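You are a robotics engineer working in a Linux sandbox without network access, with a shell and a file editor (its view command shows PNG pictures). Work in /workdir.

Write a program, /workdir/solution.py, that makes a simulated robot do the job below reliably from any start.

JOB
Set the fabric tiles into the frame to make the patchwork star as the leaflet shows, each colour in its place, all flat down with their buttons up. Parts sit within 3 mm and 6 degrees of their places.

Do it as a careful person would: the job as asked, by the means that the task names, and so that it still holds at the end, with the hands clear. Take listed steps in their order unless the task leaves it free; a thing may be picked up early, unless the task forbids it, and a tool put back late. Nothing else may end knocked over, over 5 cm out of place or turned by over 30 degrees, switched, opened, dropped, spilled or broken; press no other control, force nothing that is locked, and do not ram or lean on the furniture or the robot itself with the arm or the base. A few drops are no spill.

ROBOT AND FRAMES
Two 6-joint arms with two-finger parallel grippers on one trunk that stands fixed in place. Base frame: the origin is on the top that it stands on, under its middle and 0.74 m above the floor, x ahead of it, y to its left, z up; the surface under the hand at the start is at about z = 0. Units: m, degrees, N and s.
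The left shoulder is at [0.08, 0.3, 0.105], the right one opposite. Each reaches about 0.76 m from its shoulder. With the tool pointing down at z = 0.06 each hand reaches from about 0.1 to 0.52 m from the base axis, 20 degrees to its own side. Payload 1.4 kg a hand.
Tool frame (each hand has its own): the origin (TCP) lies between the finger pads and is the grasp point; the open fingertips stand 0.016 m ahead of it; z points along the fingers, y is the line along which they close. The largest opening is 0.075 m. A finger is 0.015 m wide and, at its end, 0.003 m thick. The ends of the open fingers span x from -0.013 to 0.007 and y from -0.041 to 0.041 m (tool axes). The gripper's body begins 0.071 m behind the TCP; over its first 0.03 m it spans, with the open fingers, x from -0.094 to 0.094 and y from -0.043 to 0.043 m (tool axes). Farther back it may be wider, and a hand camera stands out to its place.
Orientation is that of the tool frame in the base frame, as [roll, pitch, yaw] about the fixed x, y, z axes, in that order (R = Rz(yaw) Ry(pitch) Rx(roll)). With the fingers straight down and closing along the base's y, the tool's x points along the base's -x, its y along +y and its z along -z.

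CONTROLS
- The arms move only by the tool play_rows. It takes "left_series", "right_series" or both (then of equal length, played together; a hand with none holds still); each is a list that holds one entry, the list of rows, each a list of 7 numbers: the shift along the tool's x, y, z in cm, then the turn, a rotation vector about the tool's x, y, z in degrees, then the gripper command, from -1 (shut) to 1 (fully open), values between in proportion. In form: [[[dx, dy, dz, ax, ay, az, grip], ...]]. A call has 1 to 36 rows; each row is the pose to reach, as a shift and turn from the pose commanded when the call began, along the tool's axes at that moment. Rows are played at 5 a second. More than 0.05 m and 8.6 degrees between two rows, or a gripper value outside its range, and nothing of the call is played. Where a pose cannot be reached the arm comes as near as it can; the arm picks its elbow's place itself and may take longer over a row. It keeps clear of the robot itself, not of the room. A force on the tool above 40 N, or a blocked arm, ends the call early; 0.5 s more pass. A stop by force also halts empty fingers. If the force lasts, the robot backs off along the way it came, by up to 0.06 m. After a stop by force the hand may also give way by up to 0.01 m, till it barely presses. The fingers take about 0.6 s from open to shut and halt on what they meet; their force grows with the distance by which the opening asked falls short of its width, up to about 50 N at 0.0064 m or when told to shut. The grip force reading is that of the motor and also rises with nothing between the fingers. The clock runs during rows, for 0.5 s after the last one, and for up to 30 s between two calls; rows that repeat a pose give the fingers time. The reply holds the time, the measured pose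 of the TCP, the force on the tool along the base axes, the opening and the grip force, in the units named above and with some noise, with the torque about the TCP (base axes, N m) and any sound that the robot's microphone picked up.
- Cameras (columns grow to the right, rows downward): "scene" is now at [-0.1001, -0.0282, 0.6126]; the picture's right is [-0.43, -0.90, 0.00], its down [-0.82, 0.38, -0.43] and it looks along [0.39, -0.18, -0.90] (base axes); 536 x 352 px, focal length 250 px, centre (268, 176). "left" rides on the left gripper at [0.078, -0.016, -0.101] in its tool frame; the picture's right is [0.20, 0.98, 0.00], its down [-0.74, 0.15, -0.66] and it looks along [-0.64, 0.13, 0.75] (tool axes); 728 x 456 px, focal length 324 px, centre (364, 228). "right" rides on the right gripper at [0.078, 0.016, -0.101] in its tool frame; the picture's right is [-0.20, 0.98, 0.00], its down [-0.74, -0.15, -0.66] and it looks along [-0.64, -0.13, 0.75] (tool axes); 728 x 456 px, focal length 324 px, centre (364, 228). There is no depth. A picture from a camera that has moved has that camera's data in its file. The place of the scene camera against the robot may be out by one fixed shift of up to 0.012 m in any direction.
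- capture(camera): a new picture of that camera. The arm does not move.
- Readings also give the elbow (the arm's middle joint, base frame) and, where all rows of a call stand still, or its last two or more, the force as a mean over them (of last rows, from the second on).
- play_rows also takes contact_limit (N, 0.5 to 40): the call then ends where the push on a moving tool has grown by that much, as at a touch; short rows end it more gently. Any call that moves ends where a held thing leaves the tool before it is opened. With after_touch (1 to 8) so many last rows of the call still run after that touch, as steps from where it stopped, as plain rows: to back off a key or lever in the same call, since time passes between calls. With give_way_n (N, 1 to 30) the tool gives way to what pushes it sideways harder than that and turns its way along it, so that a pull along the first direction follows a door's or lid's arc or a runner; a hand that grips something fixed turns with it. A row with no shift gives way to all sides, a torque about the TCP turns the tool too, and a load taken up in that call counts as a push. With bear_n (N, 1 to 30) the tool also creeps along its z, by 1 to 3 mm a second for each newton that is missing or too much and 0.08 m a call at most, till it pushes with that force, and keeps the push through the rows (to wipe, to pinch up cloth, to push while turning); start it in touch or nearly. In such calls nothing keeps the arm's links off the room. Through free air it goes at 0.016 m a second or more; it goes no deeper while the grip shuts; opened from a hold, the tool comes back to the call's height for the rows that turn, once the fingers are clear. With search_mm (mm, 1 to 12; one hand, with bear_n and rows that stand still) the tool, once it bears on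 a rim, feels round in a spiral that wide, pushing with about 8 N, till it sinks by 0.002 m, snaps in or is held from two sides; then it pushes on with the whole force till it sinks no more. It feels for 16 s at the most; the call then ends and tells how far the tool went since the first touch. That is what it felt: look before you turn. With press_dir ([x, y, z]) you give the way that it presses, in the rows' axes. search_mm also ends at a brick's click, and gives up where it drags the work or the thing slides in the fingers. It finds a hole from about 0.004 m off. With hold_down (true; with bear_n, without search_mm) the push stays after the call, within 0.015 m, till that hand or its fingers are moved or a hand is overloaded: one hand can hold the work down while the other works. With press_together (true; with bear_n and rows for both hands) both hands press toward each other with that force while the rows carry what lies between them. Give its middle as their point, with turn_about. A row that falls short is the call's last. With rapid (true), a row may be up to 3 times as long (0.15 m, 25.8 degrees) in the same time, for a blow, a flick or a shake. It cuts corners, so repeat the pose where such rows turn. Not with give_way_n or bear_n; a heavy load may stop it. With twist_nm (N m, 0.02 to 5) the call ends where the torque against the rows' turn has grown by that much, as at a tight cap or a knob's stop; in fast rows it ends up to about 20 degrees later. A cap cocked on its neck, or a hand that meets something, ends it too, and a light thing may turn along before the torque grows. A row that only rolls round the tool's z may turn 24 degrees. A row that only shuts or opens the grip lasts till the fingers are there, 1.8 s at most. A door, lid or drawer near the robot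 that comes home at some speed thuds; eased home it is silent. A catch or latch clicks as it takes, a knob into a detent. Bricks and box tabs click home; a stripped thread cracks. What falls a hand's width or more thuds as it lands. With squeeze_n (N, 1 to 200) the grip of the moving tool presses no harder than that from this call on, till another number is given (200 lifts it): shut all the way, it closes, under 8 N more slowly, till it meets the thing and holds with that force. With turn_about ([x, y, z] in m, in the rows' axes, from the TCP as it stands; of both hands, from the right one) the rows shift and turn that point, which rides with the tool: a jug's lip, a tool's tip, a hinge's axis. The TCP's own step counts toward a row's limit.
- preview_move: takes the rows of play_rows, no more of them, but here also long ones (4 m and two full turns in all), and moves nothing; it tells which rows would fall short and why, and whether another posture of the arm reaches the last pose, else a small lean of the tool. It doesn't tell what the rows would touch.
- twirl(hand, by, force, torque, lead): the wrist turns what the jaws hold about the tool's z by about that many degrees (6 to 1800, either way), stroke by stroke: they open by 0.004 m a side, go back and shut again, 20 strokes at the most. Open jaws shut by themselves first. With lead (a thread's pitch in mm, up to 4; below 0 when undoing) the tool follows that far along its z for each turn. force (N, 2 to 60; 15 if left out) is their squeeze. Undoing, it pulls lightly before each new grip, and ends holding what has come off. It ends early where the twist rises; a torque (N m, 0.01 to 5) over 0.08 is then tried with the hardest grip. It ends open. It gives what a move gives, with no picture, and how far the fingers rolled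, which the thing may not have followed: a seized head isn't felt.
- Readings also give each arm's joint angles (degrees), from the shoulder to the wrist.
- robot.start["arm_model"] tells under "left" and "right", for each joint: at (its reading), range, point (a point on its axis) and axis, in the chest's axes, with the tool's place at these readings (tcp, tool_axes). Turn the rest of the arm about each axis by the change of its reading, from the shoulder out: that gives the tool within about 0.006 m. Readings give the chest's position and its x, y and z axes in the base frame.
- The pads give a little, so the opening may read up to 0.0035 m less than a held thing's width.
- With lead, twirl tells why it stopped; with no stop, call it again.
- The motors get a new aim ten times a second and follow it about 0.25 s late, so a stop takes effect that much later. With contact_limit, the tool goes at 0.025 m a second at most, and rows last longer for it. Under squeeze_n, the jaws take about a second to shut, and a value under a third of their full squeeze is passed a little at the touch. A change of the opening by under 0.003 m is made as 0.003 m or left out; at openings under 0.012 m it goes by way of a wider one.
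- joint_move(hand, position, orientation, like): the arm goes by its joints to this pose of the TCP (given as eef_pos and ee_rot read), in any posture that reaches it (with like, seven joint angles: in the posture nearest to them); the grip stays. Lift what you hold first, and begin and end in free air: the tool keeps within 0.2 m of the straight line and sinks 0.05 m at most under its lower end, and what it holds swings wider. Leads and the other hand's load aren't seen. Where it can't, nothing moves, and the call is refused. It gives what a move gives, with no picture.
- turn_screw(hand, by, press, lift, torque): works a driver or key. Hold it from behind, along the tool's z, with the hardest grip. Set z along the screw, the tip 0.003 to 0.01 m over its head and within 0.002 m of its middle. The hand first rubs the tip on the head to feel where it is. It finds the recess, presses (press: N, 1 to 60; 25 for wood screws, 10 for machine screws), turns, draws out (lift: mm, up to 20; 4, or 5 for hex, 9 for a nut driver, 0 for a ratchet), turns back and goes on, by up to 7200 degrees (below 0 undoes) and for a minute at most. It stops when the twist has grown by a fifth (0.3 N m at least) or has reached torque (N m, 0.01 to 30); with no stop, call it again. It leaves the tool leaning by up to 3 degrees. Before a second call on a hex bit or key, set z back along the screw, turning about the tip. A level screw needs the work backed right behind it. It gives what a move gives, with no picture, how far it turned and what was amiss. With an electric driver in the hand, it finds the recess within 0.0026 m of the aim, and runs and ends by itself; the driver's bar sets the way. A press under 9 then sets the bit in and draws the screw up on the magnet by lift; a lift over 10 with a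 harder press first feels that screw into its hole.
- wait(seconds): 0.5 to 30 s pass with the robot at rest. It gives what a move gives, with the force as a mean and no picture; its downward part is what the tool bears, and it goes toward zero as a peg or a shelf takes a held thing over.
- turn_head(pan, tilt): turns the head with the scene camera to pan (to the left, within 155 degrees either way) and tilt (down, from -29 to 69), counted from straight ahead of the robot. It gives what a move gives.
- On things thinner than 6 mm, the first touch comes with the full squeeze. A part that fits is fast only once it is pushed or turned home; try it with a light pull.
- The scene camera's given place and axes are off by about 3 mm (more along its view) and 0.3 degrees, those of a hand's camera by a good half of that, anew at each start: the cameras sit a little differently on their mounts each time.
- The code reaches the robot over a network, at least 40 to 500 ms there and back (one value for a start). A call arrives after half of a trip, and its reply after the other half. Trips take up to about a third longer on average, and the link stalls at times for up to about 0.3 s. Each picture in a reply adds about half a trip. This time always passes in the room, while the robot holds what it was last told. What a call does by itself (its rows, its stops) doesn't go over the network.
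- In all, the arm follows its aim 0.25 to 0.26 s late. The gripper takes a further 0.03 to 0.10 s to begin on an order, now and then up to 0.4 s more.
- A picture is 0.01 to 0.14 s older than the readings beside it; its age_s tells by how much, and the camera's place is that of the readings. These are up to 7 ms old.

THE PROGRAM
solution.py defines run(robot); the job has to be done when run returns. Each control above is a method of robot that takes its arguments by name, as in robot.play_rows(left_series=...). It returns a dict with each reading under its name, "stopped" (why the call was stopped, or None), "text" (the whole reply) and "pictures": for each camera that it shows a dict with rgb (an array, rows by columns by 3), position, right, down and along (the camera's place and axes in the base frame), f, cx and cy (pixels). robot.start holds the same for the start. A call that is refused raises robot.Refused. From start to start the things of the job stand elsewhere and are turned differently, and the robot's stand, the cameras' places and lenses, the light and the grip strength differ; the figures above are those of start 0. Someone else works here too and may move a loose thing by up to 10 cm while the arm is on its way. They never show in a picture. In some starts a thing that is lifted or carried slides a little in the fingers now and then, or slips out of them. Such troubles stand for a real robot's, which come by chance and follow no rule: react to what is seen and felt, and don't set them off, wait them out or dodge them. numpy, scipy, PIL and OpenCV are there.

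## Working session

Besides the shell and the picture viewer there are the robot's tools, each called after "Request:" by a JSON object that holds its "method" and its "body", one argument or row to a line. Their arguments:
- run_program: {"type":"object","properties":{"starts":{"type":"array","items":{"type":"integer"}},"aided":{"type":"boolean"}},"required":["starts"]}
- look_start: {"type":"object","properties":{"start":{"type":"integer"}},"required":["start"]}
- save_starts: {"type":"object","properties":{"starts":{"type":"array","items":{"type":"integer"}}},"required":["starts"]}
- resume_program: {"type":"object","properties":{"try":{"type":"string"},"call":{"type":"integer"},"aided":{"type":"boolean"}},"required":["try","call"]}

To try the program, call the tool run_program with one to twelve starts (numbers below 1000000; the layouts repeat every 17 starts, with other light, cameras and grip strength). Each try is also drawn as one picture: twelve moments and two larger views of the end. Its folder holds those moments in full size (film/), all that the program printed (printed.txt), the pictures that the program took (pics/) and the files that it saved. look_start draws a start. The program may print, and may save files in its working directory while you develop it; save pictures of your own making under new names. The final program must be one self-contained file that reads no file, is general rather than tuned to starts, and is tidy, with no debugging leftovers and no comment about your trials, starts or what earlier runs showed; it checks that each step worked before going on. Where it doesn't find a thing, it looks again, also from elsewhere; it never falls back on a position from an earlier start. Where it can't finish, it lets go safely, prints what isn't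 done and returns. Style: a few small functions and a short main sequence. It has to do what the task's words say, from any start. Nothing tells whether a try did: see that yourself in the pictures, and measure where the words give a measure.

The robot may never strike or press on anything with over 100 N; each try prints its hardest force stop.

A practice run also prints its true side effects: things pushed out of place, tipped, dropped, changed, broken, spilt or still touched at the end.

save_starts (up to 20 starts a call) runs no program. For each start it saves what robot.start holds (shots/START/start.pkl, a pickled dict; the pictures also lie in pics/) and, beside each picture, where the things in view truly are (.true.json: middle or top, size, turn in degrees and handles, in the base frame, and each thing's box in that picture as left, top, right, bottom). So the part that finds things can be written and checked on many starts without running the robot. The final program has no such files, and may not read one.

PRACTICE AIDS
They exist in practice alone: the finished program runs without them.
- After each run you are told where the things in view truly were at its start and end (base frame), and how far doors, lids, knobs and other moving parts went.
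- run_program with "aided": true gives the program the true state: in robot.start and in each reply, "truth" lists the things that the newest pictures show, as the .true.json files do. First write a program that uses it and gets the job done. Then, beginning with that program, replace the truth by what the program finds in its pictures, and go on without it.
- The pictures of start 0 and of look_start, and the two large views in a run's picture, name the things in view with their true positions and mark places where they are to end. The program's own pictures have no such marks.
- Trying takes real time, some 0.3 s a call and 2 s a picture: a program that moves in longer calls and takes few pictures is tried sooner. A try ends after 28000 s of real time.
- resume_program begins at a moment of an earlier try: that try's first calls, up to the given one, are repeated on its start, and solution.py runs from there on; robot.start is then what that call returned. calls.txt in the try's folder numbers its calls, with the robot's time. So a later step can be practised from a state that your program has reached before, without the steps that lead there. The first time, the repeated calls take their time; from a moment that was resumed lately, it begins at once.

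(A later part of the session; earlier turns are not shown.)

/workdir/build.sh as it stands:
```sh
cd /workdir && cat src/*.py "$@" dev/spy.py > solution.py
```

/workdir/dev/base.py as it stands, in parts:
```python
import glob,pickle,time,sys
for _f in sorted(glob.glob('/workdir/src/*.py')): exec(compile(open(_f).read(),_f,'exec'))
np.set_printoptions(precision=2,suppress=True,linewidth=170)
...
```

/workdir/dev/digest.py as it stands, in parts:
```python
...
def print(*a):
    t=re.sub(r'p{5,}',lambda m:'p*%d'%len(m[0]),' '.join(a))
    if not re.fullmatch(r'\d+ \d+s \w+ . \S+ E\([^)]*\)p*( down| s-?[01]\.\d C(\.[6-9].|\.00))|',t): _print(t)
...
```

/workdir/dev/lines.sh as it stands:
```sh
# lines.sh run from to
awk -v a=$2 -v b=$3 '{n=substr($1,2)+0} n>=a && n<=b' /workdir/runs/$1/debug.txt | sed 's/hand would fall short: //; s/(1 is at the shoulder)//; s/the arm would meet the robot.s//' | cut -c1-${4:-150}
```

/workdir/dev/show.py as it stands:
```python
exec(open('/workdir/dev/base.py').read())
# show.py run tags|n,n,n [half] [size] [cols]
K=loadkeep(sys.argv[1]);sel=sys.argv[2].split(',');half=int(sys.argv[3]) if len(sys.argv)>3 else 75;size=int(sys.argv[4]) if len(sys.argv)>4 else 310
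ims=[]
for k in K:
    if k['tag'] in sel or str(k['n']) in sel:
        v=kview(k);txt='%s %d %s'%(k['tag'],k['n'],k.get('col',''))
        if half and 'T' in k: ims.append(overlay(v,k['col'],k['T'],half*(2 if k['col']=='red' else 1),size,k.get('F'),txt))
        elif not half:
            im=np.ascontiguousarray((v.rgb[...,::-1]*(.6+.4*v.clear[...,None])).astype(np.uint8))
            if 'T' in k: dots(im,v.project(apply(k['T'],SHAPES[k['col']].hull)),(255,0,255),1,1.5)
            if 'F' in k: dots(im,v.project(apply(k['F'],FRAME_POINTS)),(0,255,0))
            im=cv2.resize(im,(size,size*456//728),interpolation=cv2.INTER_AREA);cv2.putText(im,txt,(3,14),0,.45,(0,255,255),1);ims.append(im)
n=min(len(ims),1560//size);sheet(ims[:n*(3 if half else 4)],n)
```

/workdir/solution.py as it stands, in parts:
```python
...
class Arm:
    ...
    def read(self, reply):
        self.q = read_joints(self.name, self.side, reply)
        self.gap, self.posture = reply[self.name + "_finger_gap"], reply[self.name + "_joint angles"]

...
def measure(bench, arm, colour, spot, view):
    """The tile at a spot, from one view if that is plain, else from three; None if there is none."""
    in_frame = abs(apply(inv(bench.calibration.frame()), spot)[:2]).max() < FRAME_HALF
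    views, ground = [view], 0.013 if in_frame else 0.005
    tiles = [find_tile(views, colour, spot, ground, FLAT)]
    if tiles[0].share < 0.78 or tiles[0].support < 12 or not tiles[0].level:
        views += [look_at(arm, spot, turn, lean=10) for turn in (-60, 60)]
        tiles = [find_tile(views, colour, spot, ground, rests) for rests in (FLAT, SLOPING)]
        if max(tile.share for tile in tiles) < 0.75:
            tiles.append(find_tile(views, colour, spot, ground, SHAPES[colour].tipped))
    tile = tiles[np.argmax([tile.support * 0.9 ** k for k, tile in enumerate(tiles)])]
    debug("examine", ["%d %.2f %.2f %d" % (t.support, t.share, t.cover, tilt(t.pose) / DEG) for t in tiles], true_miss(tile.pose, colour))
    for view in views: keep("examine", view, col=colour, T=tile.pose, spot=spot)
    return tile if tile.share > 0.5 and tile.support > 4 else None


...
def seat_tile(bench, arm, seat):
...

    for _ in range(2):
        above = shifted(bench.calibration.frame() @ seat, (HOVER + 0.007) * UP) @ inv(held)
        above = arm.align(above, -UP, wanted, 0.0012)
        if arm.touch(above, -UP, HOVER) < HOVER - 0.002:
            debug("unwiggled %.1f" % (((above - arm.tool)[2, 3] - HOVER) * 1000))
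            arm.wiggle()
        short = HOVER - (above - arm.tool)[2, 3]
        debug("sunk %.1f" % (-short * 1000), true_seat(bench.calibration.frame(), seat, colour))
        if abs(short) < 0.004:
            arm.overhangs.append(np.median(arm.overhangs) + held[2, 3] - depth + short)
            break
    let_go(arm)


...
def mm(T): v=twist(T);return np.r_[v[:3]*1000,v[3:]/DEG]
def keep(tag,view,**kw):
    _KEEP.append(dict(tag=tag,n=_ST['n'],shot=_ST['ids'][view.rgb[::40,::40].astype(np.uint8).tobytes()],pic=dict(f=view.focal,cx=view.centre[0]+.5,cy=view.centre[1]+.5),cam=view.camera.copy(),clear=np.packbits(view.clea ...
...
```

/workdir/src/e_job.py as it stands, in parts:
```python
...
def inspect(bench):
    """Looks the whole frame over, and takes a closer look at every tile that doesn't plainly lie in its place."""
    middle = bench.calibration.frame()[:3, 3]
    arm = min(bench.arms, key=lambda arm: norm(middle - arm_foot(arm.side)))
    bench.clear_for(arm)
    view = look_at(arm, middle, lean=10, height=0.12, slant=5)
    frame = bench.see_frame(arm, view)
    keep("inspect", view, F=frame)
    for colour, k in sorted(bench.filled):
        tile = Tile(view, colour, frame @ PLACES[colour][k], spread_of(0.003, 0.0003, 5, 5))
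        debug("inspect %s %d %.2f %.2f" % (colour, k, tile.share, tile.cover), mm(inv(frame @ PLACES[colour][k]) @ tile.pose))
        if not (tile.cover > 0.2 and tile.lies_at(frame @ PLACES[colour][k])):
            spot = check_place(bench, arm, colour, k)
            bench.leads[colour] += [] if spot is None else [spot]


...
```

```bash
cd /workdir && cp -r src src_018 && python3 dev/digest.py '018_*' | cut -c1-170 | head -70; ls runs/018_start8 runs/018_start8/film
```

```text
## /workdir/runs/018_start1
 FRAME
116 182s teal l 0.14,0.29 E(34 1.00 0)p X122:the arm would meet the robot's body; short by T122:a pose was out of reach
126 197s teal l 0.14,0.29 E(28 .96 1)p*5 s2.0 C.85
366 559s cream l 0.11,0.08
392 596s cream r 0.51,-0.03
397 609s cream l 0.07,0.21
402 621s cream l 0.03,0.21
542 852s blue l 0.22,0.4 E(40 .88 1) s-0.2 C.82 C.81 C.97 C.77 C.91 C.78 C.83 C.85 C.96 C.92
## /workdir/runs/018_start12
 FRAME
310 504s yellow r 0.2,-0.39 E(0 .36 4|1 .41 40|11 .68 89)p*6 down
560 927s blue r 0.32,-0.53 E(37 .81 0) s-0.1 C.95 C.97 C.92 C.00 C.87 C.00 C.92 C.67
## /workdir/runs/018_start16
 FRAME
329 549s cream l 0.07,0.21
355 600s cream l 0.42,0.08 E(41 .82 1) C.71
475 807s blue l 0.17,0.4 E(44 1.00 1) T490:the frame isn't where it was down
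504 868s blue l 0.16,0.04 FRAME E(43 .98 0) s0.3 C.83 C.69 C.95 C.73 C.85 C.90 C.97 C.77 C.84
## /workdir/runs/018_start8
 FRAME
115 180s teal r 0.17,-0.06 E(0 .29 1|2 .43 52|18 .89 110)p*6 down
400 656s cream r 0.37,0.13 E(36 .81 3) s-2.2 C.97
471 779s cream l 0.48,0.11
476 788s cream r 0.07,-0.2
481 799s cream r 0.52,-0.4 E(1 .39 1|3 .37 15|3 .48 92)
588 984s blue r 0.33,-0.49 E(45 .93 0) s-0.0 C.83 C.72 C.98 C.99 C.95 C.83 C.81 C.79
runs/018_start8:
calls.txt
debug.txt
film
film.png
keep.pkl
pics
printed.txt
rec.pkl
solution.py

runs/018_start8/film:
00_0s.png
01_40s.png
02_92s.png
03_124s.png
04_184s.png
05_278s.png
06_389s.png
07_568s.png
08_654s.png
09_766s.png
10_916s.png
11_1044s.png
```

View /workdir/runs/018_start12/film.png

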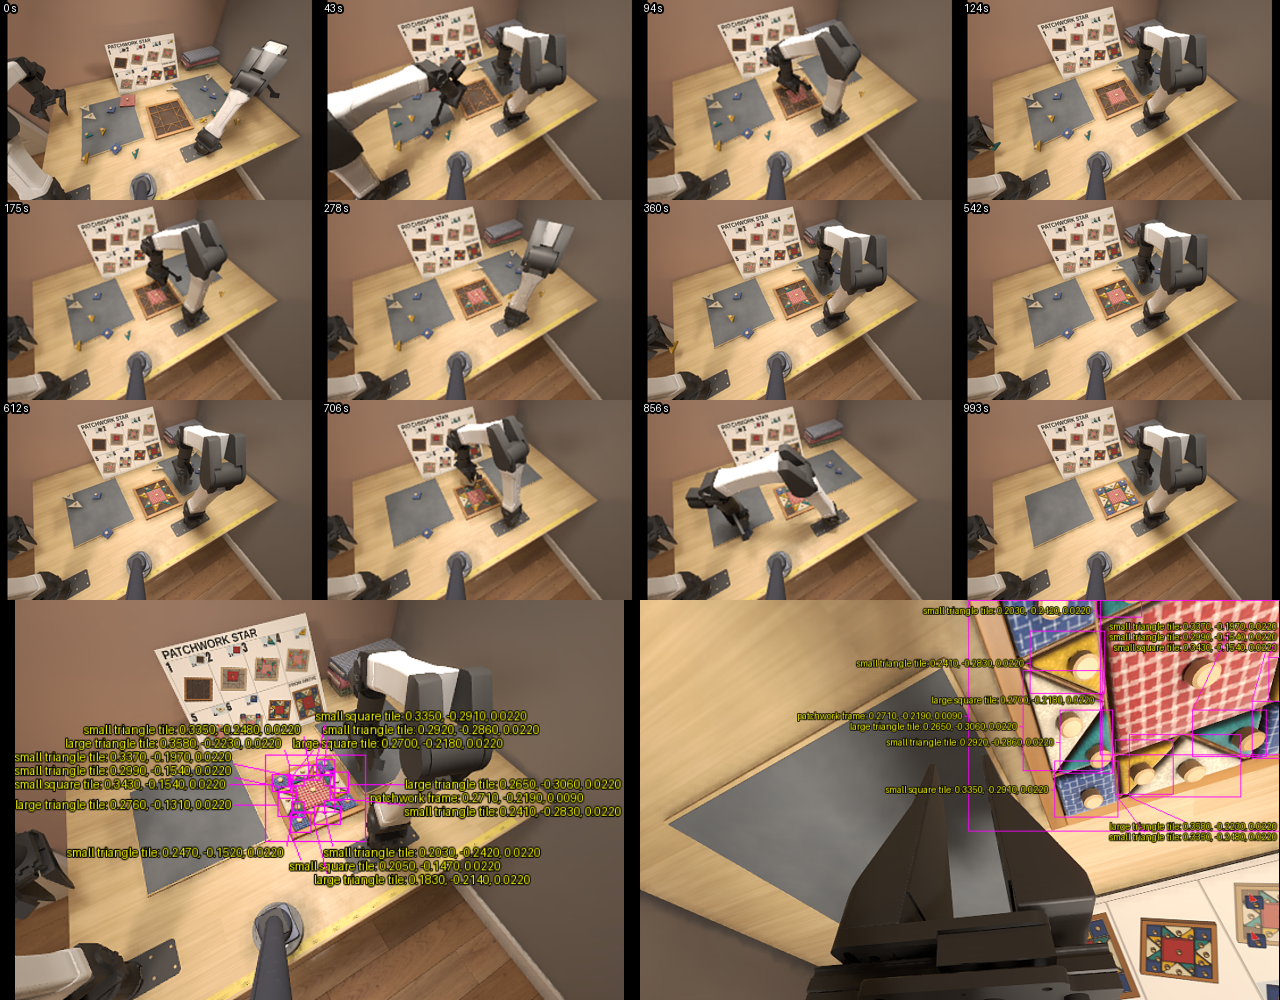

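```bash
cd /workdir && grep -h inspect runs/018_start1/debug.txt runs/018_start8/debug.txt | cut -c1-110; python3 dev/show.py 018_start8 inspect 0
```

```text
[566 886] inspect blue 0 0.74 0.71 [ 0.16  0.52 -0.   -0.   -1.07 -0.23]
[566 886] inspect blue 1 0.00 0.00 [ 0.  0. -0.  0. -0.  0.]
[569 889] inspect blue 2 0.00 0.00 [-0.  0. -0.  0.  0.  0.]
[572 892] inspect blue 3 0.88 0.56 [ 0.35  0.7  -0.08  0.62 -0.91  1.04]
[572 892] inspect cream 0 0.76 0.47 [ 0.76  0.91  0.   -1.71 -1.67 -1.8 ]
[572 892] inspect cream 1 1.00 0.06 [ 0.21  0.51  0.   -0.13  0.09  0.06]
[575 896] inspect cream 2 0.00 0.00 [ 0.  0.  0. -0.  0. -0.]
[578 898] inspect cream 3 0.67 0.72 [-1.33 -0.2   0.01  0.92  2.81  5.09]
[581 901] inspect red 0 0.80 0.44 [ 0.05 -0.92  0.15 -3.96 -0.26 -0.37]
[581 901] inspect teal 0 0.78 0.52 [ 0.11  0.18 -0.05  1.15 -0.1   0.46]
[581 901] inspect teal 1 0.00 0.00 [-0.  0.  0. -0. -0.  0.]
[584 904] inspect teal 2 0.00 0.00 [-0.  0.  0.  0. -0.  0.]
[587 907] inspect teal 3 0.94 0.51 [-0.51  0.64 -0.06  3.03  2.71  1.36]
[587 907] inspect yellow 0 0.81 0.44 [ 0.59  0.32 -0.03 -1.77 -0.92 -0.29]
[587 907] inspect yellow 1 0.83 0.50 [-0.43 -1.34  0.04 -4.04  2.31 -1.11]
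[587 907] inspect yellow 2 0.00 0.00 [-0.  0.  0.  0.  0.  0.]
[590 909] inspect yellow 3 0.94 0.15 [ 0.65  1.49  0.01  1.92 -2.47 -0.64]
[614 1020] inspect blue 0 0.84 0.60 [ 0.05  0.73 -0.03  0.6  -1.12 -0.58]
[614 1020] inspect blue 1 0.00 0.00 [ 0.  0.  0. -0. -0.  0.]
[617 1023] inspect blue 2 0.00 0.00 [-0.  0.  0. -0.  0.  0.]
[620 1026] inspect blue 3 0.75 0.65 [-0.32  0.04 -0.05  0.66 -0.39  0.58]
[620 1026] inspect cream 0 0.82 0.40 [-0.42  0.91 -0.03  1.14  0.91  0.87]
[620 1026] inspect cream 1 0.97 0.26 [-0.05  1.4  -0.01  1.51 -0.71 -0.28]
[620 1026] inspect cream 2 0.00 0.00 [-0.  0.  0. -0.  0. -0.]
[623 1029] inspect cream 3 1.00 0.27 [ 1.41 -0.32 -0.01  0.09 -0.81 -0.1 ]
[623 1029] inspect red 0 0.92 0.42 [-0.15  1.65  0.25  2.47 -2.33 -0.4 ]
[623 1029] inspect teal 0 0.86 0.45 [ 1.07  0.03 -0.05  1.18 -0.34 -0.04]
[623 1029] inspect teal 1 0.00 0.00 [ 0. -0.  0.  0. -0.  0.]
[626 1032] inspect teal 2 0.00 0.00 [ 0. -0.  0. -0. -0.  0.]
[629 1035] inspect teal 3 0.88 0.61 [ 0.58 -0.27 -0.04 -0.68  0.16  0.6 ]
[629 1035] inspect yellow 0 0.87 0.43 [ 0.63  0.95 -0.01 -0.58 -0.91  0.76]
[629 1035] inspect yellow 1 0.93 0.55 [ 0.22 -1.23 -0.05 -2.86 -2.02 -0.13]
[629 1035] inspect yellow 2 0.00 0.00 [ 0.  0.  0. -0.  0.  0.]
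[632 1038] inspect yellow 3 0.00 0.00 [ 0. -0.  0.  0.  0.  0.]
```

View /workdir/v/a.png

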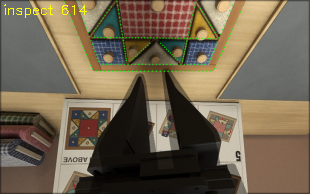

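```bash
cd /workdir && sed -i 's/lean=10, height=0.12, slant=5)/lean=10, height=0.13, slant=27)/' src/e_job.py && sh dev/lines.sh 018_start16 334 360 170; sh dev/lines.sh 018_start1 116 160 150
```

```text
[334 564] ===== cream left [0.51 0.5  0.02]
[337 570] examine ['44 0.82 0.70 2'] vs true [ 16.5 -10.7  -3.7] yaw -3 tilt 2/0
[338 570] grasp 10.0 [ 26.47  54.55 -45.21 -17.42  -4.86 -19.96] 0.08395884280980696 -180.0
[341 575] refit 0.82 0.61 vs true [ 15.9 -11.8  -3.2] yaw -3 tilt 2/0
[341 575] align [-0.07 -0.19  1.01 -0.26 -0.64 -0.28] [ 0.27 -1.89  0.49 -0.46 -0.4   0.48]
[342 579] touch 26.2 got 14.5 [ -1.07  -0.64 -11.64  -0.15  -0.66   0.02] [10.5, 5.0, 4.0]
[344 581] load 0.78 0.49 24 [ 0.01 -0.17  0.08] [-0.02  0.14 -1.01] 0.013
[344 581] seat 0 0.3327488628576729 [-30.04  36.01 -14.39 -27.7    5.4   27.14]
[347 588] load 0.70 0.29 11 [-0.05  0.09  0.19] [-0.04  0.46 -0.1 ] 0.013
[347 588] load 0.77 0.29 14 [-0.62  0.11  0.42] [-0.08  1.98 -0.2 ] 0.013
[347 588] frame 0.84 of 205 [ 0.04  0.29  0.04 -0.15  0.11 -0.03]
[347 588] align [-0.34  1.23  7.71  0.39 -0.24 -0.24] [ 0.55  1.39  0.46 -0.45 -0.69  0.45]
[349 591] load 0.70 0.26 10 [-0.04  0.08  0.18] [-0.04  0.46 -0.2 ] 0.013
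[349 591] load 0.81 0.27 14 [-0.57  0.07  0.34] [-0.09  1.94 -0.33] 0.013
[349 591] frame 0.79 of 206 [ 0.24  0.08 -0.11 -0.1   0.14 -0.04]
[349 591] align [-0.32 -0.82 -0.36  0.02 -0.16  0.15] [ 0.39  1.24  0.54 -0.57 -0.57  0.49]
[350 595] touch 25.3 got 16.8 [-1.76  0.18 -8.33  0.05  0.23 -0.36] [3.4, -2.8, 9.6]
[350 595] sunk -0.2 vs true [-0.3 -0.2  0. ] yaw -1 tilt 0/1 F[0.343, 0.084] -89.0
[355 600] frame 0.66 of 215 [ 0.83  0.   -0.31 -0.17  0.05  0.03]
[355 600] CHECK 0.65 0.68 27 [-1.11  2.39 -0.08  4.83  1.9   3.42] vs true [-0.3 -1.5  0. ] yaw 0 tilt 0/0 F[0.343, 0.084] -89.0
[355 600] ===== cream left [0.42 0.08 0.02]
[358 603] examine ['41 0.82 0.66 1'] vs true [  6.  -10.8  -0.8] yaw -1 tilt 2/0
[116 182] frame 0.99 of 215 [ 0.09  0.4   0.24 -0.01 -0.    0.19]
[116 182] CHECK 1.00 0.59 35 [ 0.05  0.82 -0.05  2.91  0.6   1.01] vs true [0.6 0.3 0. ] yaw -1 tilt 0/0 F[0.339, 0.15] -89.0
[116 182] ===== teal left [0.14 0.29 0.02]
[119 185] examine ['34 1.00 0.57 0'] vs true [-3.1  3.3 -2.7] yaw 0 tilt 1/0
[120 185] preview left row 14, 15, 16, 17, 18, 19, 20, 21 (row 14:  body; short by 0.009 m and 0.0 degrees; another
[121 185] grasp -10.0 [ 24.83 -20.59  56.95 -26.98  -6.42  34.94] 0.013023955523112456 104.99999999999997
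[122 190] TEXT play_rows ["left hand out of reach, approached as far as the arm can: row 17 (row 17:  body; short by 0.003 m and 0.0 degrees)"]
[122 190] TROUBLE a pose was out of reach
[126 197] ===== teal left [0.14 0.29 0.02]
[129 200] examine ['28 0.96 0.63 1'] vs true [-3.4  2.6 -4.2] yaw -0 tilt 2/0
[130 200] preview left row 12, 13, 14, 15, 16, 17, 18, 19 (row 12:  body; short by 0.006 m and 0.0 degrees; no clea
[131 200] preview left row 14, 15, 18, 19, 20 (row 14:  body; short by 0.009 m and 0.0 degrees; no clear posture re
[132 200] preview left row 15, 16, 17, 18, 19, 20, 21, 22 (row 15:  body; short by 0.006 m and 0.0 degrees; no clea
[133 200] preview left row 20 (row 20:  body; short by 0.029 m and 5.0 degrees; no clear posture reaches the last p
[134 200] preview left row 12, 13, 14, 15, 16, 17, 18, 19 (row 12:  body; short by 0.006 m and 0.0 degrees; no clea
[135 200] grasp -10.0 [ 16.14 -19.72  56.2  -27.87  -3.79  28.69] 0.004979522828666417 90.0
[138 207] refit 0.96 0.46 vs true [-3.4  3.7 -2.6] yaw -0 tilt 1/0
[138 207] align [-1.61 -0.36  3.42  0.43  0.02 -0.33] [ 0.27  0.22  0.59 -0.35 -0.78  0.62]
[139 211] touch 20.8 got 16.1 [ 3.67 -3.76 -4.16  1.3   0.87 -0.48] [2.2, 1.8, 8.3]
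[146 219] refit 0.98 0.53 vs true [-3.4  3.4 -2.2] yaw -0 tilt 1/0
[146 219] align [ 0.01 -0.93  6.82  0.21  0.23  1.16] [ 0.52  0.45  0.77 -0.55 -0.87  0.32]
[147 222] reached [-1.05  0.36 -0.23  0.32  0.29 -1.17]
[149 223] load 0.83 0.36 9 [-0.2   0.09  0.01] [-0.03 -0.08  3.22] 0.013
[149 223] seat 1 0.2826432859529598 [-24.75  18.39  14.81 -23.61   2.48 -13.79]
[152 232] load 0.91 0.39 11 [ 0.05 -0.03  0.03] [ 0.   -0.13  0.08] 0.013
[152 232] load 0.91 0.39 11 [ 0.2  -0.01 -0.02] [ 0.01 -0.71 -0.06] 0.013
[152 232] frame 0.94 of 309 [-0.67  0.82 -0.02  0.07  0.01 -0.18]
[152 232] align [-1.5   0.89  6.05  0.05 -0.06 -0.13] [ 0.36  0.9   0.36 -0.37 -0.57  0.49]
[154 234] load 0.94 0.39 12 [-0.05  0.03 -0.02] [-0.   -0.17  0.13] 0.013
[154 234] load 0.94 0.39 12 [ 0.16  0.04 -0.19] [ 0.01 -0.78  0.  ] 0.013
[154 234] frame 0.95 of 308 [-0.09 -0.03 -0.13  0.02 -0.04 -0.08]
[154 234] align [ 0.34 -0.57  1.48  0.18  0.07  0.03] [ 0.4   0.85  0.78 -0.62 -0.73  0.35]
[155 237] touch 23.1 got 19.0 [ 0.42  0.13 -4.09 -0.2  -0.21 -0.2 ] [0.7, -0.8, 5.0]
[155 237] sunk 2.0 vs true [ 0.9 -0.5  0. ] yaw 0 tilt 0/1 F[0.339, 0.15] -89.0
[160 242] frame 0.92 of 392 [ 0.51 -0.1  -0.62  0.05  0.05  0.17]
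[160 242] CHECK 0.85 0.55 26 [-0.2   0.52 -0.07 -0.9  -0.59  0.22] vs true [ 0.9 -0.5  0. ] yaw 0 tilt 0/0 F[0.339, 0.15] -89.0
```

```bash
cd /workdir && cat > dev/final.py <<'EOF'
import glob,re,ast
src=''.join(open(f).read() for f in sorted(glob.glob('/workdir/src/*.py')))
lines=[l for l in src.split('\n') if not re.match(r'\s*(debug\(|keep\(|for view in views: keep\(|global _)',l)]
out=re.sub(r'\n{4,}','\n\n\n','\n'.join(lines)).rstrip('\n')+'\n'
ast.parse(out)
for w in ('debug','keep(','_ST','true_miss','true_seat','mm(','truth'):
    assert w not in out,w
open('/workdir/solution.py','w').write(out)
print(len(out.split('\n')),'lines, longest',max(map(len,out.split('\n'))))
EOF
python3 dev/final.py && sh build.sh
```

```text
Traceback (most recent call last):
  File "/workdir/dev/final.py", line 7, in <module>
    assert w not in out,w
           ^^^^^^^^^^^^
AssertionError: _ST
```

Request:
{"method": "run_program", "body": {
  "starts": [17,19,20,22,23,24],
  "aided": true
}}

```text
start 17: the program ran to its end; ended at 833 s after 549 calls; force stops 0; side effects: none; picture: runs/019_start17/film.png
truly, at the start (base frame, m): patchwork frame middle [0.371, -0.202, 0.009], turned 90.0 degrees; large square tile middle [0.424, -0.018, 0.02], turned -43.0 degrees; large triangle tile middle [0.524, 0.193, 0.019], turned 20.0 degrees; small triangle tile middle [0.111, 0.168, 0.012], turned 82.0 degrees; small triangle tile middle [0.308, 0.058, 0.02], turned 121.0 degrees; small square tile middle [0.316, -0.052, 0.02], turned -91.0 degrees; large triangle tile middle [0.427, 0.225, 0.02], turned 80.0 degrees; small triangle tile middle [0.173, -0.066, 0.012], turned 73.0 degrees; small triangle tile middle [0.119, 0.023, 0.012], turned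 -150.0 degrees; small square tile middle [0.24, 0.085, 0.02], turned -85.0 degrees; large triangle tile middle [0.419, -0.377, 0.02], turned 164.0 degrees; small triangle tile middle [0.304, -0.435, 0.02], turned 145.0 degrees; small triangle tile middle [0.231, -0.611, 0.02], turned -120.0 degrees; small square tile middle [0.411, -0.645, 0.019], turned -163.0 degrees; large triangle tile middle [0.316, -0.516, 0.02], turned 143.0 degrees; small triangle tile middle [0.051, -0.538, 0.012], turned -161.0 degrees
truly, at the end (base frame, m): patchwork frame middle [0.371, -0.201, 0.009], turned 90.0 degrees; large square tile middle [0.37, -0.201, 0.022], turned -90.0 degrees; large triangle tile middle [0.459, -0.201, 0.022], turned -44.0 degrees; small triangle tile middle [0.344, -0.136, 0.022], turned 0.0 degrees; small triangle tile middle [0.304, -0.175, 0.022], turned -180.0 degrees; small square tile middle [0.301, -0.132, 0.022], turned -89.0 degrees; large triangle tile middle [0.371, -0.114, 0.022], turned 45.0 degrees; small triangle tile middle [0.436, -0.175, 0.022], turned -90.0 degrees; small triangle tile middle [0.397, -0.136, 0.022], turned 92.0 degrees; small square tile middle [0.44, -0.27, 0.022], turned -89.0 degrees; large triangle tile middle [0.371, -0.29, 0.022], turned -135.0 degrees; small triangle tile middle [0.396, -0.267, 0.022], turned -180.0 degrees; small triangle tile middle [0.346, -0.267, 0.022], turned -89.0 degrees; small square tile middle [0.44, -0.132, 0.022], turned -90.0 degrees; large triangle tile middle [0.284, -0.202, 0.022], turned 135.0 degrees; small triangle tile middle [0.306, -0.228, 0.022], turned 91.0 degrees
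The star is complete.

start 19: the program ran to its end; ended at 1064 s after 628 calls; force stops 0; side effects: none; picture: runs/019_start19/film.png
truly, at the start (base frame, m): patchwork frame middle [0.296, -0.204, 0.009], turned -93.0 degrees; large square tile middle [0.445, 0.01, 0.02], turned -84.0 degrees; large triangle tile middle [0.499, 0.12, 0.02], turned -17.0 degrees; small triangle tile middle [0.317, 0.194, 0.02], turned -83.0 degrees; small triangle tile middle [0.243, 0.076, 0.02], turned 21.0 degrees; small square tile middle [0.344, -0.037, 0.02], turned -168.0 degrees; large triangle tile middle [0.389, 0.201, 0.02], turned -170.0 degrees; small triangle tile middle [0.209, -0.01, 0.02], turned 39.0 degrees; small triangle tile middle [0.162, 0.216, 0.012], turned 103.0 degrees; small square tile middle [0.117, 0.06, 0.012], turned -113.0 degrees; large triangle tile middle [0.453, -0.397, 0.02], turned -30.0 degrees; small triangle tile middle [0.317, -0.597, 0.02], turned -90.0 degrees; small square tile middle [0.35, -0.476, 0.02], turned 31.0 degrees; large triangle tile middle [0.45, -0.538, 0.02], turned -164.0 degrees; small triangle tile middle [0.167, -0.479, 0.012], turned -175.0 degrees; small triangle tile middle [0.085, -0.526, 0.012], turned -157.0 degrees
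truly, at the end (base frame, m): patchwork frame middle [0.296, -0.204, 0.009], turned -93.0 degrees; large square tile middle [0.295, -0.203, 0.022], turned 178.0 degrees; large triangle tile middle [0.383, -0.207, 0.022], turned -47.0 degrees; small triangle tile middle [0.319, -0.27, 0.022], turned 178.0 degrees; small triangle tile middle [0.324, -0.139, 0.022], turned 88.0 degrees; small square tile middle [0.367, -0.137, 0.022], turned 178.0 degrees; large triangle tile middle [0.29, -0.292, 0.022], turned -138.0 degrees; small triangle tile middle [0.272, -0.135, 0.022], turned -2.0 degrees; small triangle tile middle [0.36, -0.231, 0.022], turned -3.0 degrees; small square tile middle [0.361, -0.275, 0.022], turned 177.0 degrees; large triangle tile middle [0.298, -0.115, 0.022], turned 43.0 degrees; small triangle tile middle [0.363, -0.18, 0.022], turned -93.0 degrees; small triangle tile middle [0.267, -0.268, 0.022], turned -91.0 degrees; small square tile middle [0.223, -0.27, 0.022], turned -3.0 degrees; large triangle tile middle [0.208, -0.199, 0.022], turned 133.0 degrees; small triangle tile middle [0.227, -0.227, 0.022], turned 87.0 degrees
The star is complete.

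start 20: the program ran to its end; ended at 1083 s after 572 calls; force stops 0; side effects: none; picture: runs/019_start20/film.png
truly, at the start (base frame, m): patchwork frame middle [0.323, 0.1, 0.009], turned 82.0 degrees; large square tile middle [0.445, 0.31, 0.02], turned -84.0 degrees; large triangle tile middle [0.515, 0.447, 0.022], turned 173.0 degrees; small triangle tile middle [0.091, 0.456, 0.012], turned -112.0 degrees; small triangle tile middle [0.298, 0.436, 0.02], turned 37.0 degrees; small square tile middle [0.321, 0.322, 0.02], turned -77.0 degrees; large triangle tile middle [0.427, 0.49, 0.02], turned -13.0 degrees; small triangle tile middle [0.158, 0.224, 0.012], turned 135.0 degrees; small triangle tile middle [0.258, 0.516, 0.02], turned 110.0 degrees; small square tile middle [0.216, 0.365, 0.02], turned -81.0 degrees; large triangle tile middle [0.429, -0.085, 0.02], turned -53.0 degrees; small triangle tile middle [0.317, -0.086, 0.02], turned -84.0 degrees; small triangle tile middle [0.317, -0.297, 0.02], turned -90.0 degrees; small square tile middle [0.348, -0.162, 0.02], turned 67.0 degrees; large triangle tile middle [0.474, -0.339, 0.022], turned 73.0 degrees; small triangle tile middle [0.184, -0.25, 0.015], turned 99.0 degrees
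truly, at the end (base frame, m): patchwork frame middle [0.323, 0.1, 0.009], turned 82.0 degrees; large square tile middle [0.323, 0.101, 0.022], turned -98.0 degrees; large triangle tile middle [0.335, 0.187, 0.022], turned 37.0 degrees; small triangle tile middle [0.392, 0.115, 0.022], turned -98.0 degrees; small triangle tile middle [0.262, 0.135, 0.022], turned 173.0 degrees; small square tile middle [0.402, 0.159, 0.022], turned -99.0 degrees; large triangle tile middle [0.41, 0.088, 0.022], turned -53.0 degrees; small triangle tile middle [0.307, 0.17, 0.022], turned -8.0 degrees; small triangle tile middle [0.385, 0.066, 0.022], turned -8.0 degrees; small square tile middle [0.265, 0.178, 0.022], turned 172.0 degrees; large triangle tile middle [0.236, 0.113, 0.022], turned 127.0 degrees; small triangle tile middle [0.338, 0.032, 0.022], turned 172.0 degrees; small triangle tile middle [0.288, 0.039, 0.022], turned -98.0 degrees; small square tile middle [0.246, 0.042, 0.022], turned 82.0 degrees; large triangle tile middle [0.311, 0.013, 0.022], turned -143.0 degrees; small triangle tile middle [0.254, 0.084, 0.022], turned 82.0 degrees
The star is complete.

start 22: the program ran to its end; ended at 1124 s after 737 calls; force stops 0; side effects: none; picture: runs/019_start22/film.png
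truly, at the start (base frame, m): patchwork frame middle [0.363, 0.001, 0.009], turned -3.0 degrees; large square tile middle [0.445, 0.21, 0.02], turned -84.0 degrees; large triangle tile middle [0.541, 0.318, 0.014], turned -32.0 degrees; small triangle tile middle [0.317, 0.394, 0.02], turned -83.0 degrees; small triangle tile middle [0.298, 0.279, 0.02], turned 108.0 degrees; small square tile middle [0.325, 0.185, 0.02], turned -88.0 degrees; large triangle tile middle [0.368, 0.319, 0.02], turned 167.0 degrees; small triangle tile middle [0.245, 0.361, 0.02], turned -47.0 degrees; small triangle tile middle [0.132, 0.109, 0.012], turned 123.0 degrees; small square tile middle [0.148, 0.29, 0.012], turned -41.0 degrees; large triangle tile middle [0.361, -0.208, 0.02], turned 159.0 degrees; small triangle tile middle [0.067, -0.149, 0.012], turned 81.0 degrees; small square tile middle [0.305, -0.445, 0.019], turned -165.0 degrees; large triangle tile middle [0.493, -0.388, 0.02], turned -179.0 degrees; small triangle tile middle [0.278, -0.31, 0.02], turned -116.0 degrees; small triangle tile middle [0.283, -0.154, 0.02], turned 47.0 degrees
truly, at the end (base frame, m): patchwork frame middle [0.363, 0.001, 0.009], turned -3.0 degrees; large square tile middle [0.363, 0.002, 0.022], turned -93.0 degrees; large triangle tile middle [0.452, -0.003, 0.022], turned -48.0 degrees; small triangle tile middle [0.295, -0.021, 0.022], turned 87.0 degrees; small triangle tile middle [0.299, 0.031, 0.022], turned 177.0 degrees; small square tile middle [0.298, 0.074, 0.022], turned -92.0 degrees; large triangle tile middle [0.276, 0.006, 0.022], turned 132.0 degrees; small triangle tile middle [0.34, 0.069, 0.022], turned -2.0 degrees; small triangle tile middle [0.393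, 0.067, 0.022], turned 87.0 degrees; small square tile middle [0.291, -0.064, 0.022], turned 88.0 degrees; large triangle tile middle [0.367, 0.089, 0.022], turned 43.0 degrees; small triangle tile middle [0.432, 0.025, 0.022], turned -92.0 degrees; small triangle tile middle [0.334, -0.064, 0.022], turned -93.0 degrees; small square tile middle [0.428, -0.07, 0.022], turned 178.0 degrees; large triangle tile middle [0.358, -0.086, 0.022], turned -138.0 degrees; small triangle tile middle [0.386, -0.066, 0.022], turned 177.0 degrees
The star is complete.

start 23: the program ran to its end; ended at 1107 s after 582 calls; force stops 0; side effects: none; picture: runs/019_start23/film.png
truly, at the start (base frame, m): patchwork frame middle [0.286, -0.219, 0.009], turned -89.0 degrees; large square tile middle [0.445, 0.01, 0.02], turned -84.0 degrees; large triangle tile middle [0.521, 0.197, 0.02], turned -93.0 degrees; small triangle tile middle [0.257, -0.039, 0.02], turned 49.0 degrees; small triangle tile middle [0.295, 0.118, 0.02], turned -1.0 degrees; small square tile middle [0.341, -0.035, 0.02], turned -15.0 degrees; large triangle tile middle [0.402, 0.109, 0.02], turned 113.0 degrees; small triangle tile middle [0.093, -0.075, 0.012], turned -89.0 degrees; small triangle tile middle [0.158, 0.193, 0.012], turned -125.0 degrees; small square tile middle [0.106, 0.101, 0.012], turned 150.0 degrees; large triangle tile middle [0.408, -0.39, 0.02], turned 174.0 degrees; small triangle tile middle [0.185, -0.408, 0.016], turned -100.0 degrees; small triangle tile middle [0.295, -0.412, 0.02], turned 70.0 degrees; small square tile middle [0.433, -0.551, 0.02], turned -101.0 degrees; large triangle tile middle [0.454, -0.664, 0.016], turned -87.0 degrees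; small triangle tile middle [0.248, -0.54, 0.02], turned 13.0 degrees
truly, at the end (base frame, m): patchwork frame middle [0.286, -0.219, 0.009], turned -89.0 degrees; large square tile middle [0.286, -0.22, 0.022], turned -179.0 degrees; large triangle tile middle [0.287, -0.307, 0.022], turned -134.0 degrees; small triangle tile middle [0.258, -0.153, 0.022], turned 1.0 degrees; small triangle tile middle [0.311, -0.153, 0.022], turned 91.0 degrees; small square tile middle [0.353, -0.149, 0.022], turned 1.0 degrees; large triangle tile middle [0.283, -0.131, 0.022], turned 46.0 degrees; small triangle tile middle [0.313, -0.285, 0.022], turned -179.0 degrees; small triangle tile middle [0.261, -0.286, 0.022], turned -89.0 degrees; small square tile middle [0.356, -0.287, 0.022], turned 1.0 degrees; large triangle tile middle [0.374, -0.218, 0.022], turned -44.0 degrees; small triangle tile middle [0.352, -0.191, 0.022], turned -89.0 degrees; small triangle tile middle [0.219, -0.194, 0.022], turned -179.0 degrees; small square tile middle [0.216, -0.151, 0.022], turned 1.0 degrees; large triangle tile middle [0.198, -0.221, 0.022], turned 136.0 degrees; small triangle tile middle [0.22, -0.247, 0.022], turned 91.0 degrees
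The star is complete.

start 24: the program ran to its end; ended at 1565 s after 801 calls; force stops 0; side effects: none; picture: runs/019_start24/film.png
truly, at the start (base frame, m): patchwork frame middle [0.369, 0.084, 0.009], turned 4.0 degrees; large square tile middle [0.431, 0.268, 0.02], turned 96.0 degrees; large triangle tile middle [0.514, 0.406, 0.022], turned 157.0 degrees; small triangle tile middle [0.293, 0.379, 0.02], turned 89.0 degrees; small square tile middle [0.24, 0.544, 0.017], turned 81.0 degrees; large triangle tile middle [0.482, 0.531, 0.02], turned -36.0 degrees; small triangle tile middle [0.248, 0.262, 0.02], turned 36.0 degrees; small triangle tile middle [0.14, 0.225, 0.012], turned 157.0 degrees; large triangle tile middle [0.427, -0.084, 0.02], turned -165.0 degrees; small triangle tile middle [0.299, -0.141, 0.02], turned 144.0 degrees; small triangle tile middle [0.259, -0.308, 0.02], turned 69.0 degrees; small square tile middle [0.346, -0.349, 0.018], turned 128.0 degrees; large triangle tile middle [0.474, -0.37, 0.011], turned -125.0 degrees; small triangle tile middle [0.239, -0.149, 0.02], turned -171.0 degrees; small triangle tile middle [0.201, -0.076, 0.02], turned 157.0 degrees; small square tile middle [0.189, -0.281, 0.017], turned -73.0 degrees
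truly, at the end (base frame, m): patchwork frame middle [0.369, 0.084, 0.009], turned 4.0 degrees; large square tile middle [0.37, 0.084, 0.022], turned 94.0 degrees; large triangle tile middle [0.281, 0.078, 0.022], turned 140.0 degrees; small triangle tile middle [0.4, 0.02, 0.022], turned -176.0 degrees; small triangle tile middle [0.438, 0.062, 0.022], turned 5.0 degrees; small square tile middle [0.433, 0.158, 0.022], turned 4.0 degrees; large triangle tile middle [0.457, 0.091, 0.022], turned -41.0 degrees; small triangle tile middle [0.305, 0.054, 0.022], turned 94.0 degrees; small triangle tile middle [0.302, 0.105, 0.022], turned -176.0 degrees; small square tile middle [0.443, 0.02, 0.022], turned -175.0 degrees; large triangle tile middle [0.374, -0.004, 0.022], turned -131.0 degrees; small triangle tile middle [0.433, 0.114, 0.022], turned -86.0 degrees; small triangle tile middle [0.349, 0.017, 0.022], turned -86.0 degrees; small square tile middle [0.305, 0.01, 0.022], turned -175.0 degrees; large triangle tile middle [0.361, 0.172, 0.022], turned 49.0 degrees; small triangle tile middle [0.338, 0.149, 0.022], turned 4.0 degrees
The star is complete.
```

```bash
cd /workdir && python3 dev/digest.py '019_*' | cut -c1-170 | head -90
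```

```text
## /workdir/runs/019_start17
 FRAME
384 592s cream r 0.07,-0.2
390 600s cream r 0.02,-0.2
393 604s cream r 0.5,-0.02
396 609s cream r 0.5,-0.37
399 614s cream r 0.19,-0.05
402 618s cream r 0.16,-0.07
405 620s cream r 0.31,-0.51 E(61 1.00 1) s-2.8 C.83
501 773s blue r 0.11,-0.52 E(45 .98 1) s-0.9 C.79 C.73 C.82 C.85 C.96 C.80 C.94 C.77 C.75
## /workdir/runs/019_start19
 FRAME
320 558s yellow r 0.08,-0.52 E(21 .94 2) s2.6 C.79
579 998s blue r 0.33,-0.48 E(38 .82 1) s-0.1 C.81 C.95 C.92 C.93 C.83 C.86 C.82 C.68
## /workdir/runs/019_start20
 FRAME
68 119s teal r 0.3,-0.09 E(33 .98 1) s2.3 C.90
191 358s yellow r 0.3,-0.3 E(23 .92 2) s0.3 C.56
281 527s yellow l 0.28,0.43 E(23 .87 1) s-2.4 C.61
410 799s cream l 0.07,0.2
520 1000s blue l 0.21,0.35 E(42 .92 1) s-1.2 C.95 C.00 C.79 C.81 C.93 C.91 C.80 C.77 C.86
## /workdir/runs/019_start22
 FRAME
563 874s blue r 0.2,-0.42 E(40 .92 15|40 .92 15) s-9.2 s-9.5 T601:the frame isn't where it was C.63 C.95 C.95 C.94 C.97 C.92 C.90 C.80 C.74 FRAME
675 1040s blue r 0.43,0.07 E(31 .85 0|30 .84 0) s0.2 C.70 C.91 C.94 C.92 C.97 C.94 C.84 C.75 C.77
## /workdir/runs/019_start23
 FRAME
399 767s cream r 0.09,-0.07
402 772s cream r 0.28,-0.06
405 776s cream r 0.09,-0.2
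408 780s cream r 0.04,-0.2
535 1032s blue r 0.3,-0.49 E(53 .92 3) s0.2 C.89 C.86 C.88 C.97 C.97 C.90 C.73 C.77
## /workdir/runs/019_start24
 FRAME
87 158s teal r 0.3,-0.14 E(33 .86 2) T102:the frame isn't where it was down
116 223s teal l 0.17,0.03 FRAME E(24 .84 1) s-0.1 C.95
174 332s teal r 0.23,-0.15 E(43 .93 1) T189:the frame isn't where it was down
203 398s teal l 0.17,0.03 FRAME E(26 .85 2) s0.4 C.89
530 1044s cream r 0.52,-0.09
535 1055s cream l 0.03,0.2
540 1067s cream l 0.07,0.2
600 1179s blue r 0.19,-0.28 E(38 .90 11|41 .89 12) T621:the frame isn't where it was down
635 1265s blue l 0.16,0.02 FRAME E(43 1.00 1) s0.7 C.91
745 1466s blue l 0.19,0.38 E(41 .93 9|41 .93 9) s-0.6 C.91 C.77 C.76 C.91 C.77 C.85 C.95 C.71 C.74
```

```bash
cd /workdir && sed -i "s/'_ST',/'_ST[',/" dev/final.py; sh dev/lines.sh 019_start22 563 602 150; for n in 102 189 621; do sh dev/lines.sh 019_start24 $n $n; done; sh dev/lines.sh 018_start16 490 490;  sh dev/lines.sh 019_start24 0 45 | grep frame;  python3 dev/show.py 019_start24 lost 0 600
```

```text
[563 874] frame 0.69 of 255 [ 0.24 -0.64  0.42  0.04 -0.   -0.08]
[563 874] CHECK 0.77 0.78 33 [-0.41 -0.1   0.01  1.51 -0.22  0.17] vs true [ 0.3 -1.5  0. ] yaw -1 tilt 0/0 F[0.363, 0.001] -3.0
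[563 874] ===== blue right [ 0.2  -0.42  0.02]
[572 889] examine ['40 0.92 0.85 15', '40 0.92 0.85 15'] vs true [ -98.4 -355.7   -3. ] yaw 39 tilt 15/0
[573 889] grasp 20.0 [-47.35 -31.3   56.36 -35.85  -9.42 -98.16] 0.037561536020321334 -45.00000000000001
[576 899] refit 0.78 0.64 vs true [ -99.4 -355.5   -2.4] yaw 39 tilt 15/0
[576 899] align [-0.14  0.7   5.    0.04 -0.05 -0.44] [ 0.25  0.26  0.63 -0.64 -0.55  0.79]
[577 902] touch 21.9 got 16.6 [ 1.04 -0.28 -5.47 -0.35  0.05 -0.83] [-0.8, 0.9, 8.1]
[579 904] load 0.59 0.50 7 [ 0.34 -0.27  0.05] [-0.03  0.49  3.63] 0.0129
[579 904] seat 0 1.41026237066901 [ 43.45  52.68 -43.8  -26.69  14.73  45.67]
[583 917] load 0.54 0.34 4 [-0.34  0.    0.13] [0.   0.09 0.64] 0.0129
[583 917] load 0.64 0.35 6 [-1.06 -0.03  1.11] [0.07 3.09 0.74] 0.0129
[583 917] frame 0.50 of 302 [ 0.09  1.82  1.    0.21  0.04 -0.04]
[583 917] align [-3.16 -1.39  2.84  0.72 -0.72 -1.24] [ 0.44 -1.65  0.3  -0.67 -0.69  0.67]
[585 920] load 0.64 0.35 6 [-0.06  0.14  0.24] [-0.02  0.1   0.62] 0.0129
[585 920] load 0.68 0.36 6 [-0.8   0.14  1.2 ] [0.07 3.83 0.5 ] 0.0129
[585 920] frame 0.52 of 274 [0.28 0.56 0.34 0.13 0.11 0.04]
[585 920] align [-2.28 -0.05 -2.4   0.09 -0.16 -0.25] [ 0.54 -1.43 -0.64 -0.09 -0.7   0.69]
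[587 922] load 0.46 0.30 2 [-0.45  0.08 -0.04] [ 0.01 -0.02  0.82] 0.0129
[587 922] load 0.49 0.31 2 [-0.86  0.08  0.59] [0.02 0.24 0.78] 0.0129
[587 922] frame 0.51 of 284 [0.22 0.4  0.21 0.11 0.09 0.04]
[587 922] align [-0.63 -0.26 -0.17  0.03  0.04 -0.23] [ 0.53 -1.28 -0.87 -0.04 -0.68  0.65]
[588 926] touch 26.6 got 8.4 [ -6.84  -0.53 -16.86   0.76  -0.54  -0.25] [9.2, 6.8, 6.9]
[588 926] unwiggled -8.6
[589 929] sunk -9.2 vs true [137.5  -7.7   0. ] yaw -1 tilt 0/0 F[0.363, 0.001] -3.0
[592 933] load 0.54 0.33 3 [-0.4   0.16  0.06] [0.   0.03 0.8 ] 0.0129
[592 933] load 0.44 0.33 2 [ 3.07  0.4  -0.07] [-0.06 -0.56  1.28] 0.0129
[592 933] frame 0.56 of 287 [-0.03  0.37  0.35  0.11  0.02  0.07]
[592 933] align [-2.69 -0.87  2.54  0.92 -0.69 -0.64] [ 0.5  -2.12  1.04 -1.21 -0.77  0.48]
[594 936] load 0.56 0.32 4 [-0.47  0.18  0.11] [-0.03  0.01  0.52] 0.0129
[594 936] load 0.54 0.33 4 [-0.93  0.13  0.97] [ 0.01 -0.18  0.63] 0.0129
[594 936] frame 0.52 of 272 [-0.06  0.26 -0.4   0.03  0.14  0.02]
[594 936] align [-0.32 -0.39  0.42 -0.39  0.13  0.16] [ 0.44 -1.24 -0.62 -0.05 -0.56  0.76]
[595 940] touch 26.6 got 8.4 [ -7.08  -1.33 -16.75   0.95  -0.69  -0.56] [8.7, 6.6, 5.5]
[595 940] unwiggled -8.6
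[596 943] sunk -9.5 vs true [137.5  -7.7   0. ] yaw -1 tilt 0/0 F[0.363, 0.001] -3.0
[601 947] frame 0.26 of 281 [ 0.84 -1.29  1.71  0.26 -0.04 -0.1 ]
[601 947] TROUBLE the frame isn't where it was
[102 189] load 0.71 0.55 12 [-0.2   0.11  0.06] [-0.01 -0.08  0.16] 0.0131
[102 189] load 0.68 0.57 12 [-0.87 -0.02  1.13] [-0.01  0.27  0.26] 0.0131
[102 189] frame 0.34 of 337 [-1.09 -1.07  0.06  0.1  -0.   -0.28]
[102 189] TROUBLE the frame isn't where it was
[189 364] load 0.66 0.55 10 [-0.04  0.31  0.09] [-0.02 -0.12  0.66] 0.0131
[189 364] load 0.82 0.57 16 [-0.83  0.31  1.33] [-0.01 -0.74  0.34] 0.0131
[189 364] frame 0.42 of 288 [-2.   -1.22  0.37  0.18 -0.01  0.03]
[189 364] TROUBLE the frame isn't where it was
[621 1231] load 0.90 0.44 14 [-0.08 -0.44  0.34] [ 0.06  0.08 -0.56] 0.0133
[621 1231] load 0.92 0.46 15 [-0.91 -0.6   1.86] [ 0.15  0.23 -0.01] 0.0133
[621 1231] frame 0.34 of 259 [-0.85 -1.85 -0.4   0.02 -0.05 -0.34]
[621 1231] TROUBLE the frame isn't where it was
[490 839] load 0.92 0.49 16 [0.07 0.92 0.01] [-0.08 -0.28  1.08] 0.013
[490 839] load 0.93 0.49 17 [0.2  0.88 0.02] [-0.16 -1.5   1.73] 0.013
[490 839] frame 0.43 of 383 [-1.5   0.94  0.38  0.01  0.14 -0.17]
[490 839] TROUBLE the frame isn't where it was
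[6 11] spot_frame (np.float64(0.363), np.float64(0.07599999999999996), np.float64(0.08726646259971647)) 0.6153122
[10 18] frame 0.94 of 306 [ 6.67  8.88 -3.4   0.36  0.14  1.09]
[13 24] frame 0.95 of 309 [-3.66 -1.18  0.04 -0.09  0.04  0.05]
[16 29] frame 0.91 of 277 [ 1.04  1.54 -1.64 -0.27  0.57 -0.01]
[19 34] frame 0.96 of 314 [ 0.42 -0.8   0.74 -0.04  0.09 -0.15]
[22 39] frame 0.96 of 313 [-1.02  0.58 -0.43  0.03  0.16 -0.  ]
[27 49] frame 0.97 of 269 [ 2.43 21.49  8.69  2.91 -3.11 -0.74]
[30 53] frame 0.96 of 327 [-0.29  2.23  0.28  0.19  0.19  0.03]
[33 58] frame 0.95 of 265 [ 0.57 -1.57  0.32 -0.22  0.08 -0.31]
[36 64] frame 0.96 of 317 [-0.06 -1.23 -0.42  0.05 -0.16 -0.01]
[39 69] frame 0.96 of 312 [-0.19 -0.04  0.14 -0.12 -0.1   0.13]
```

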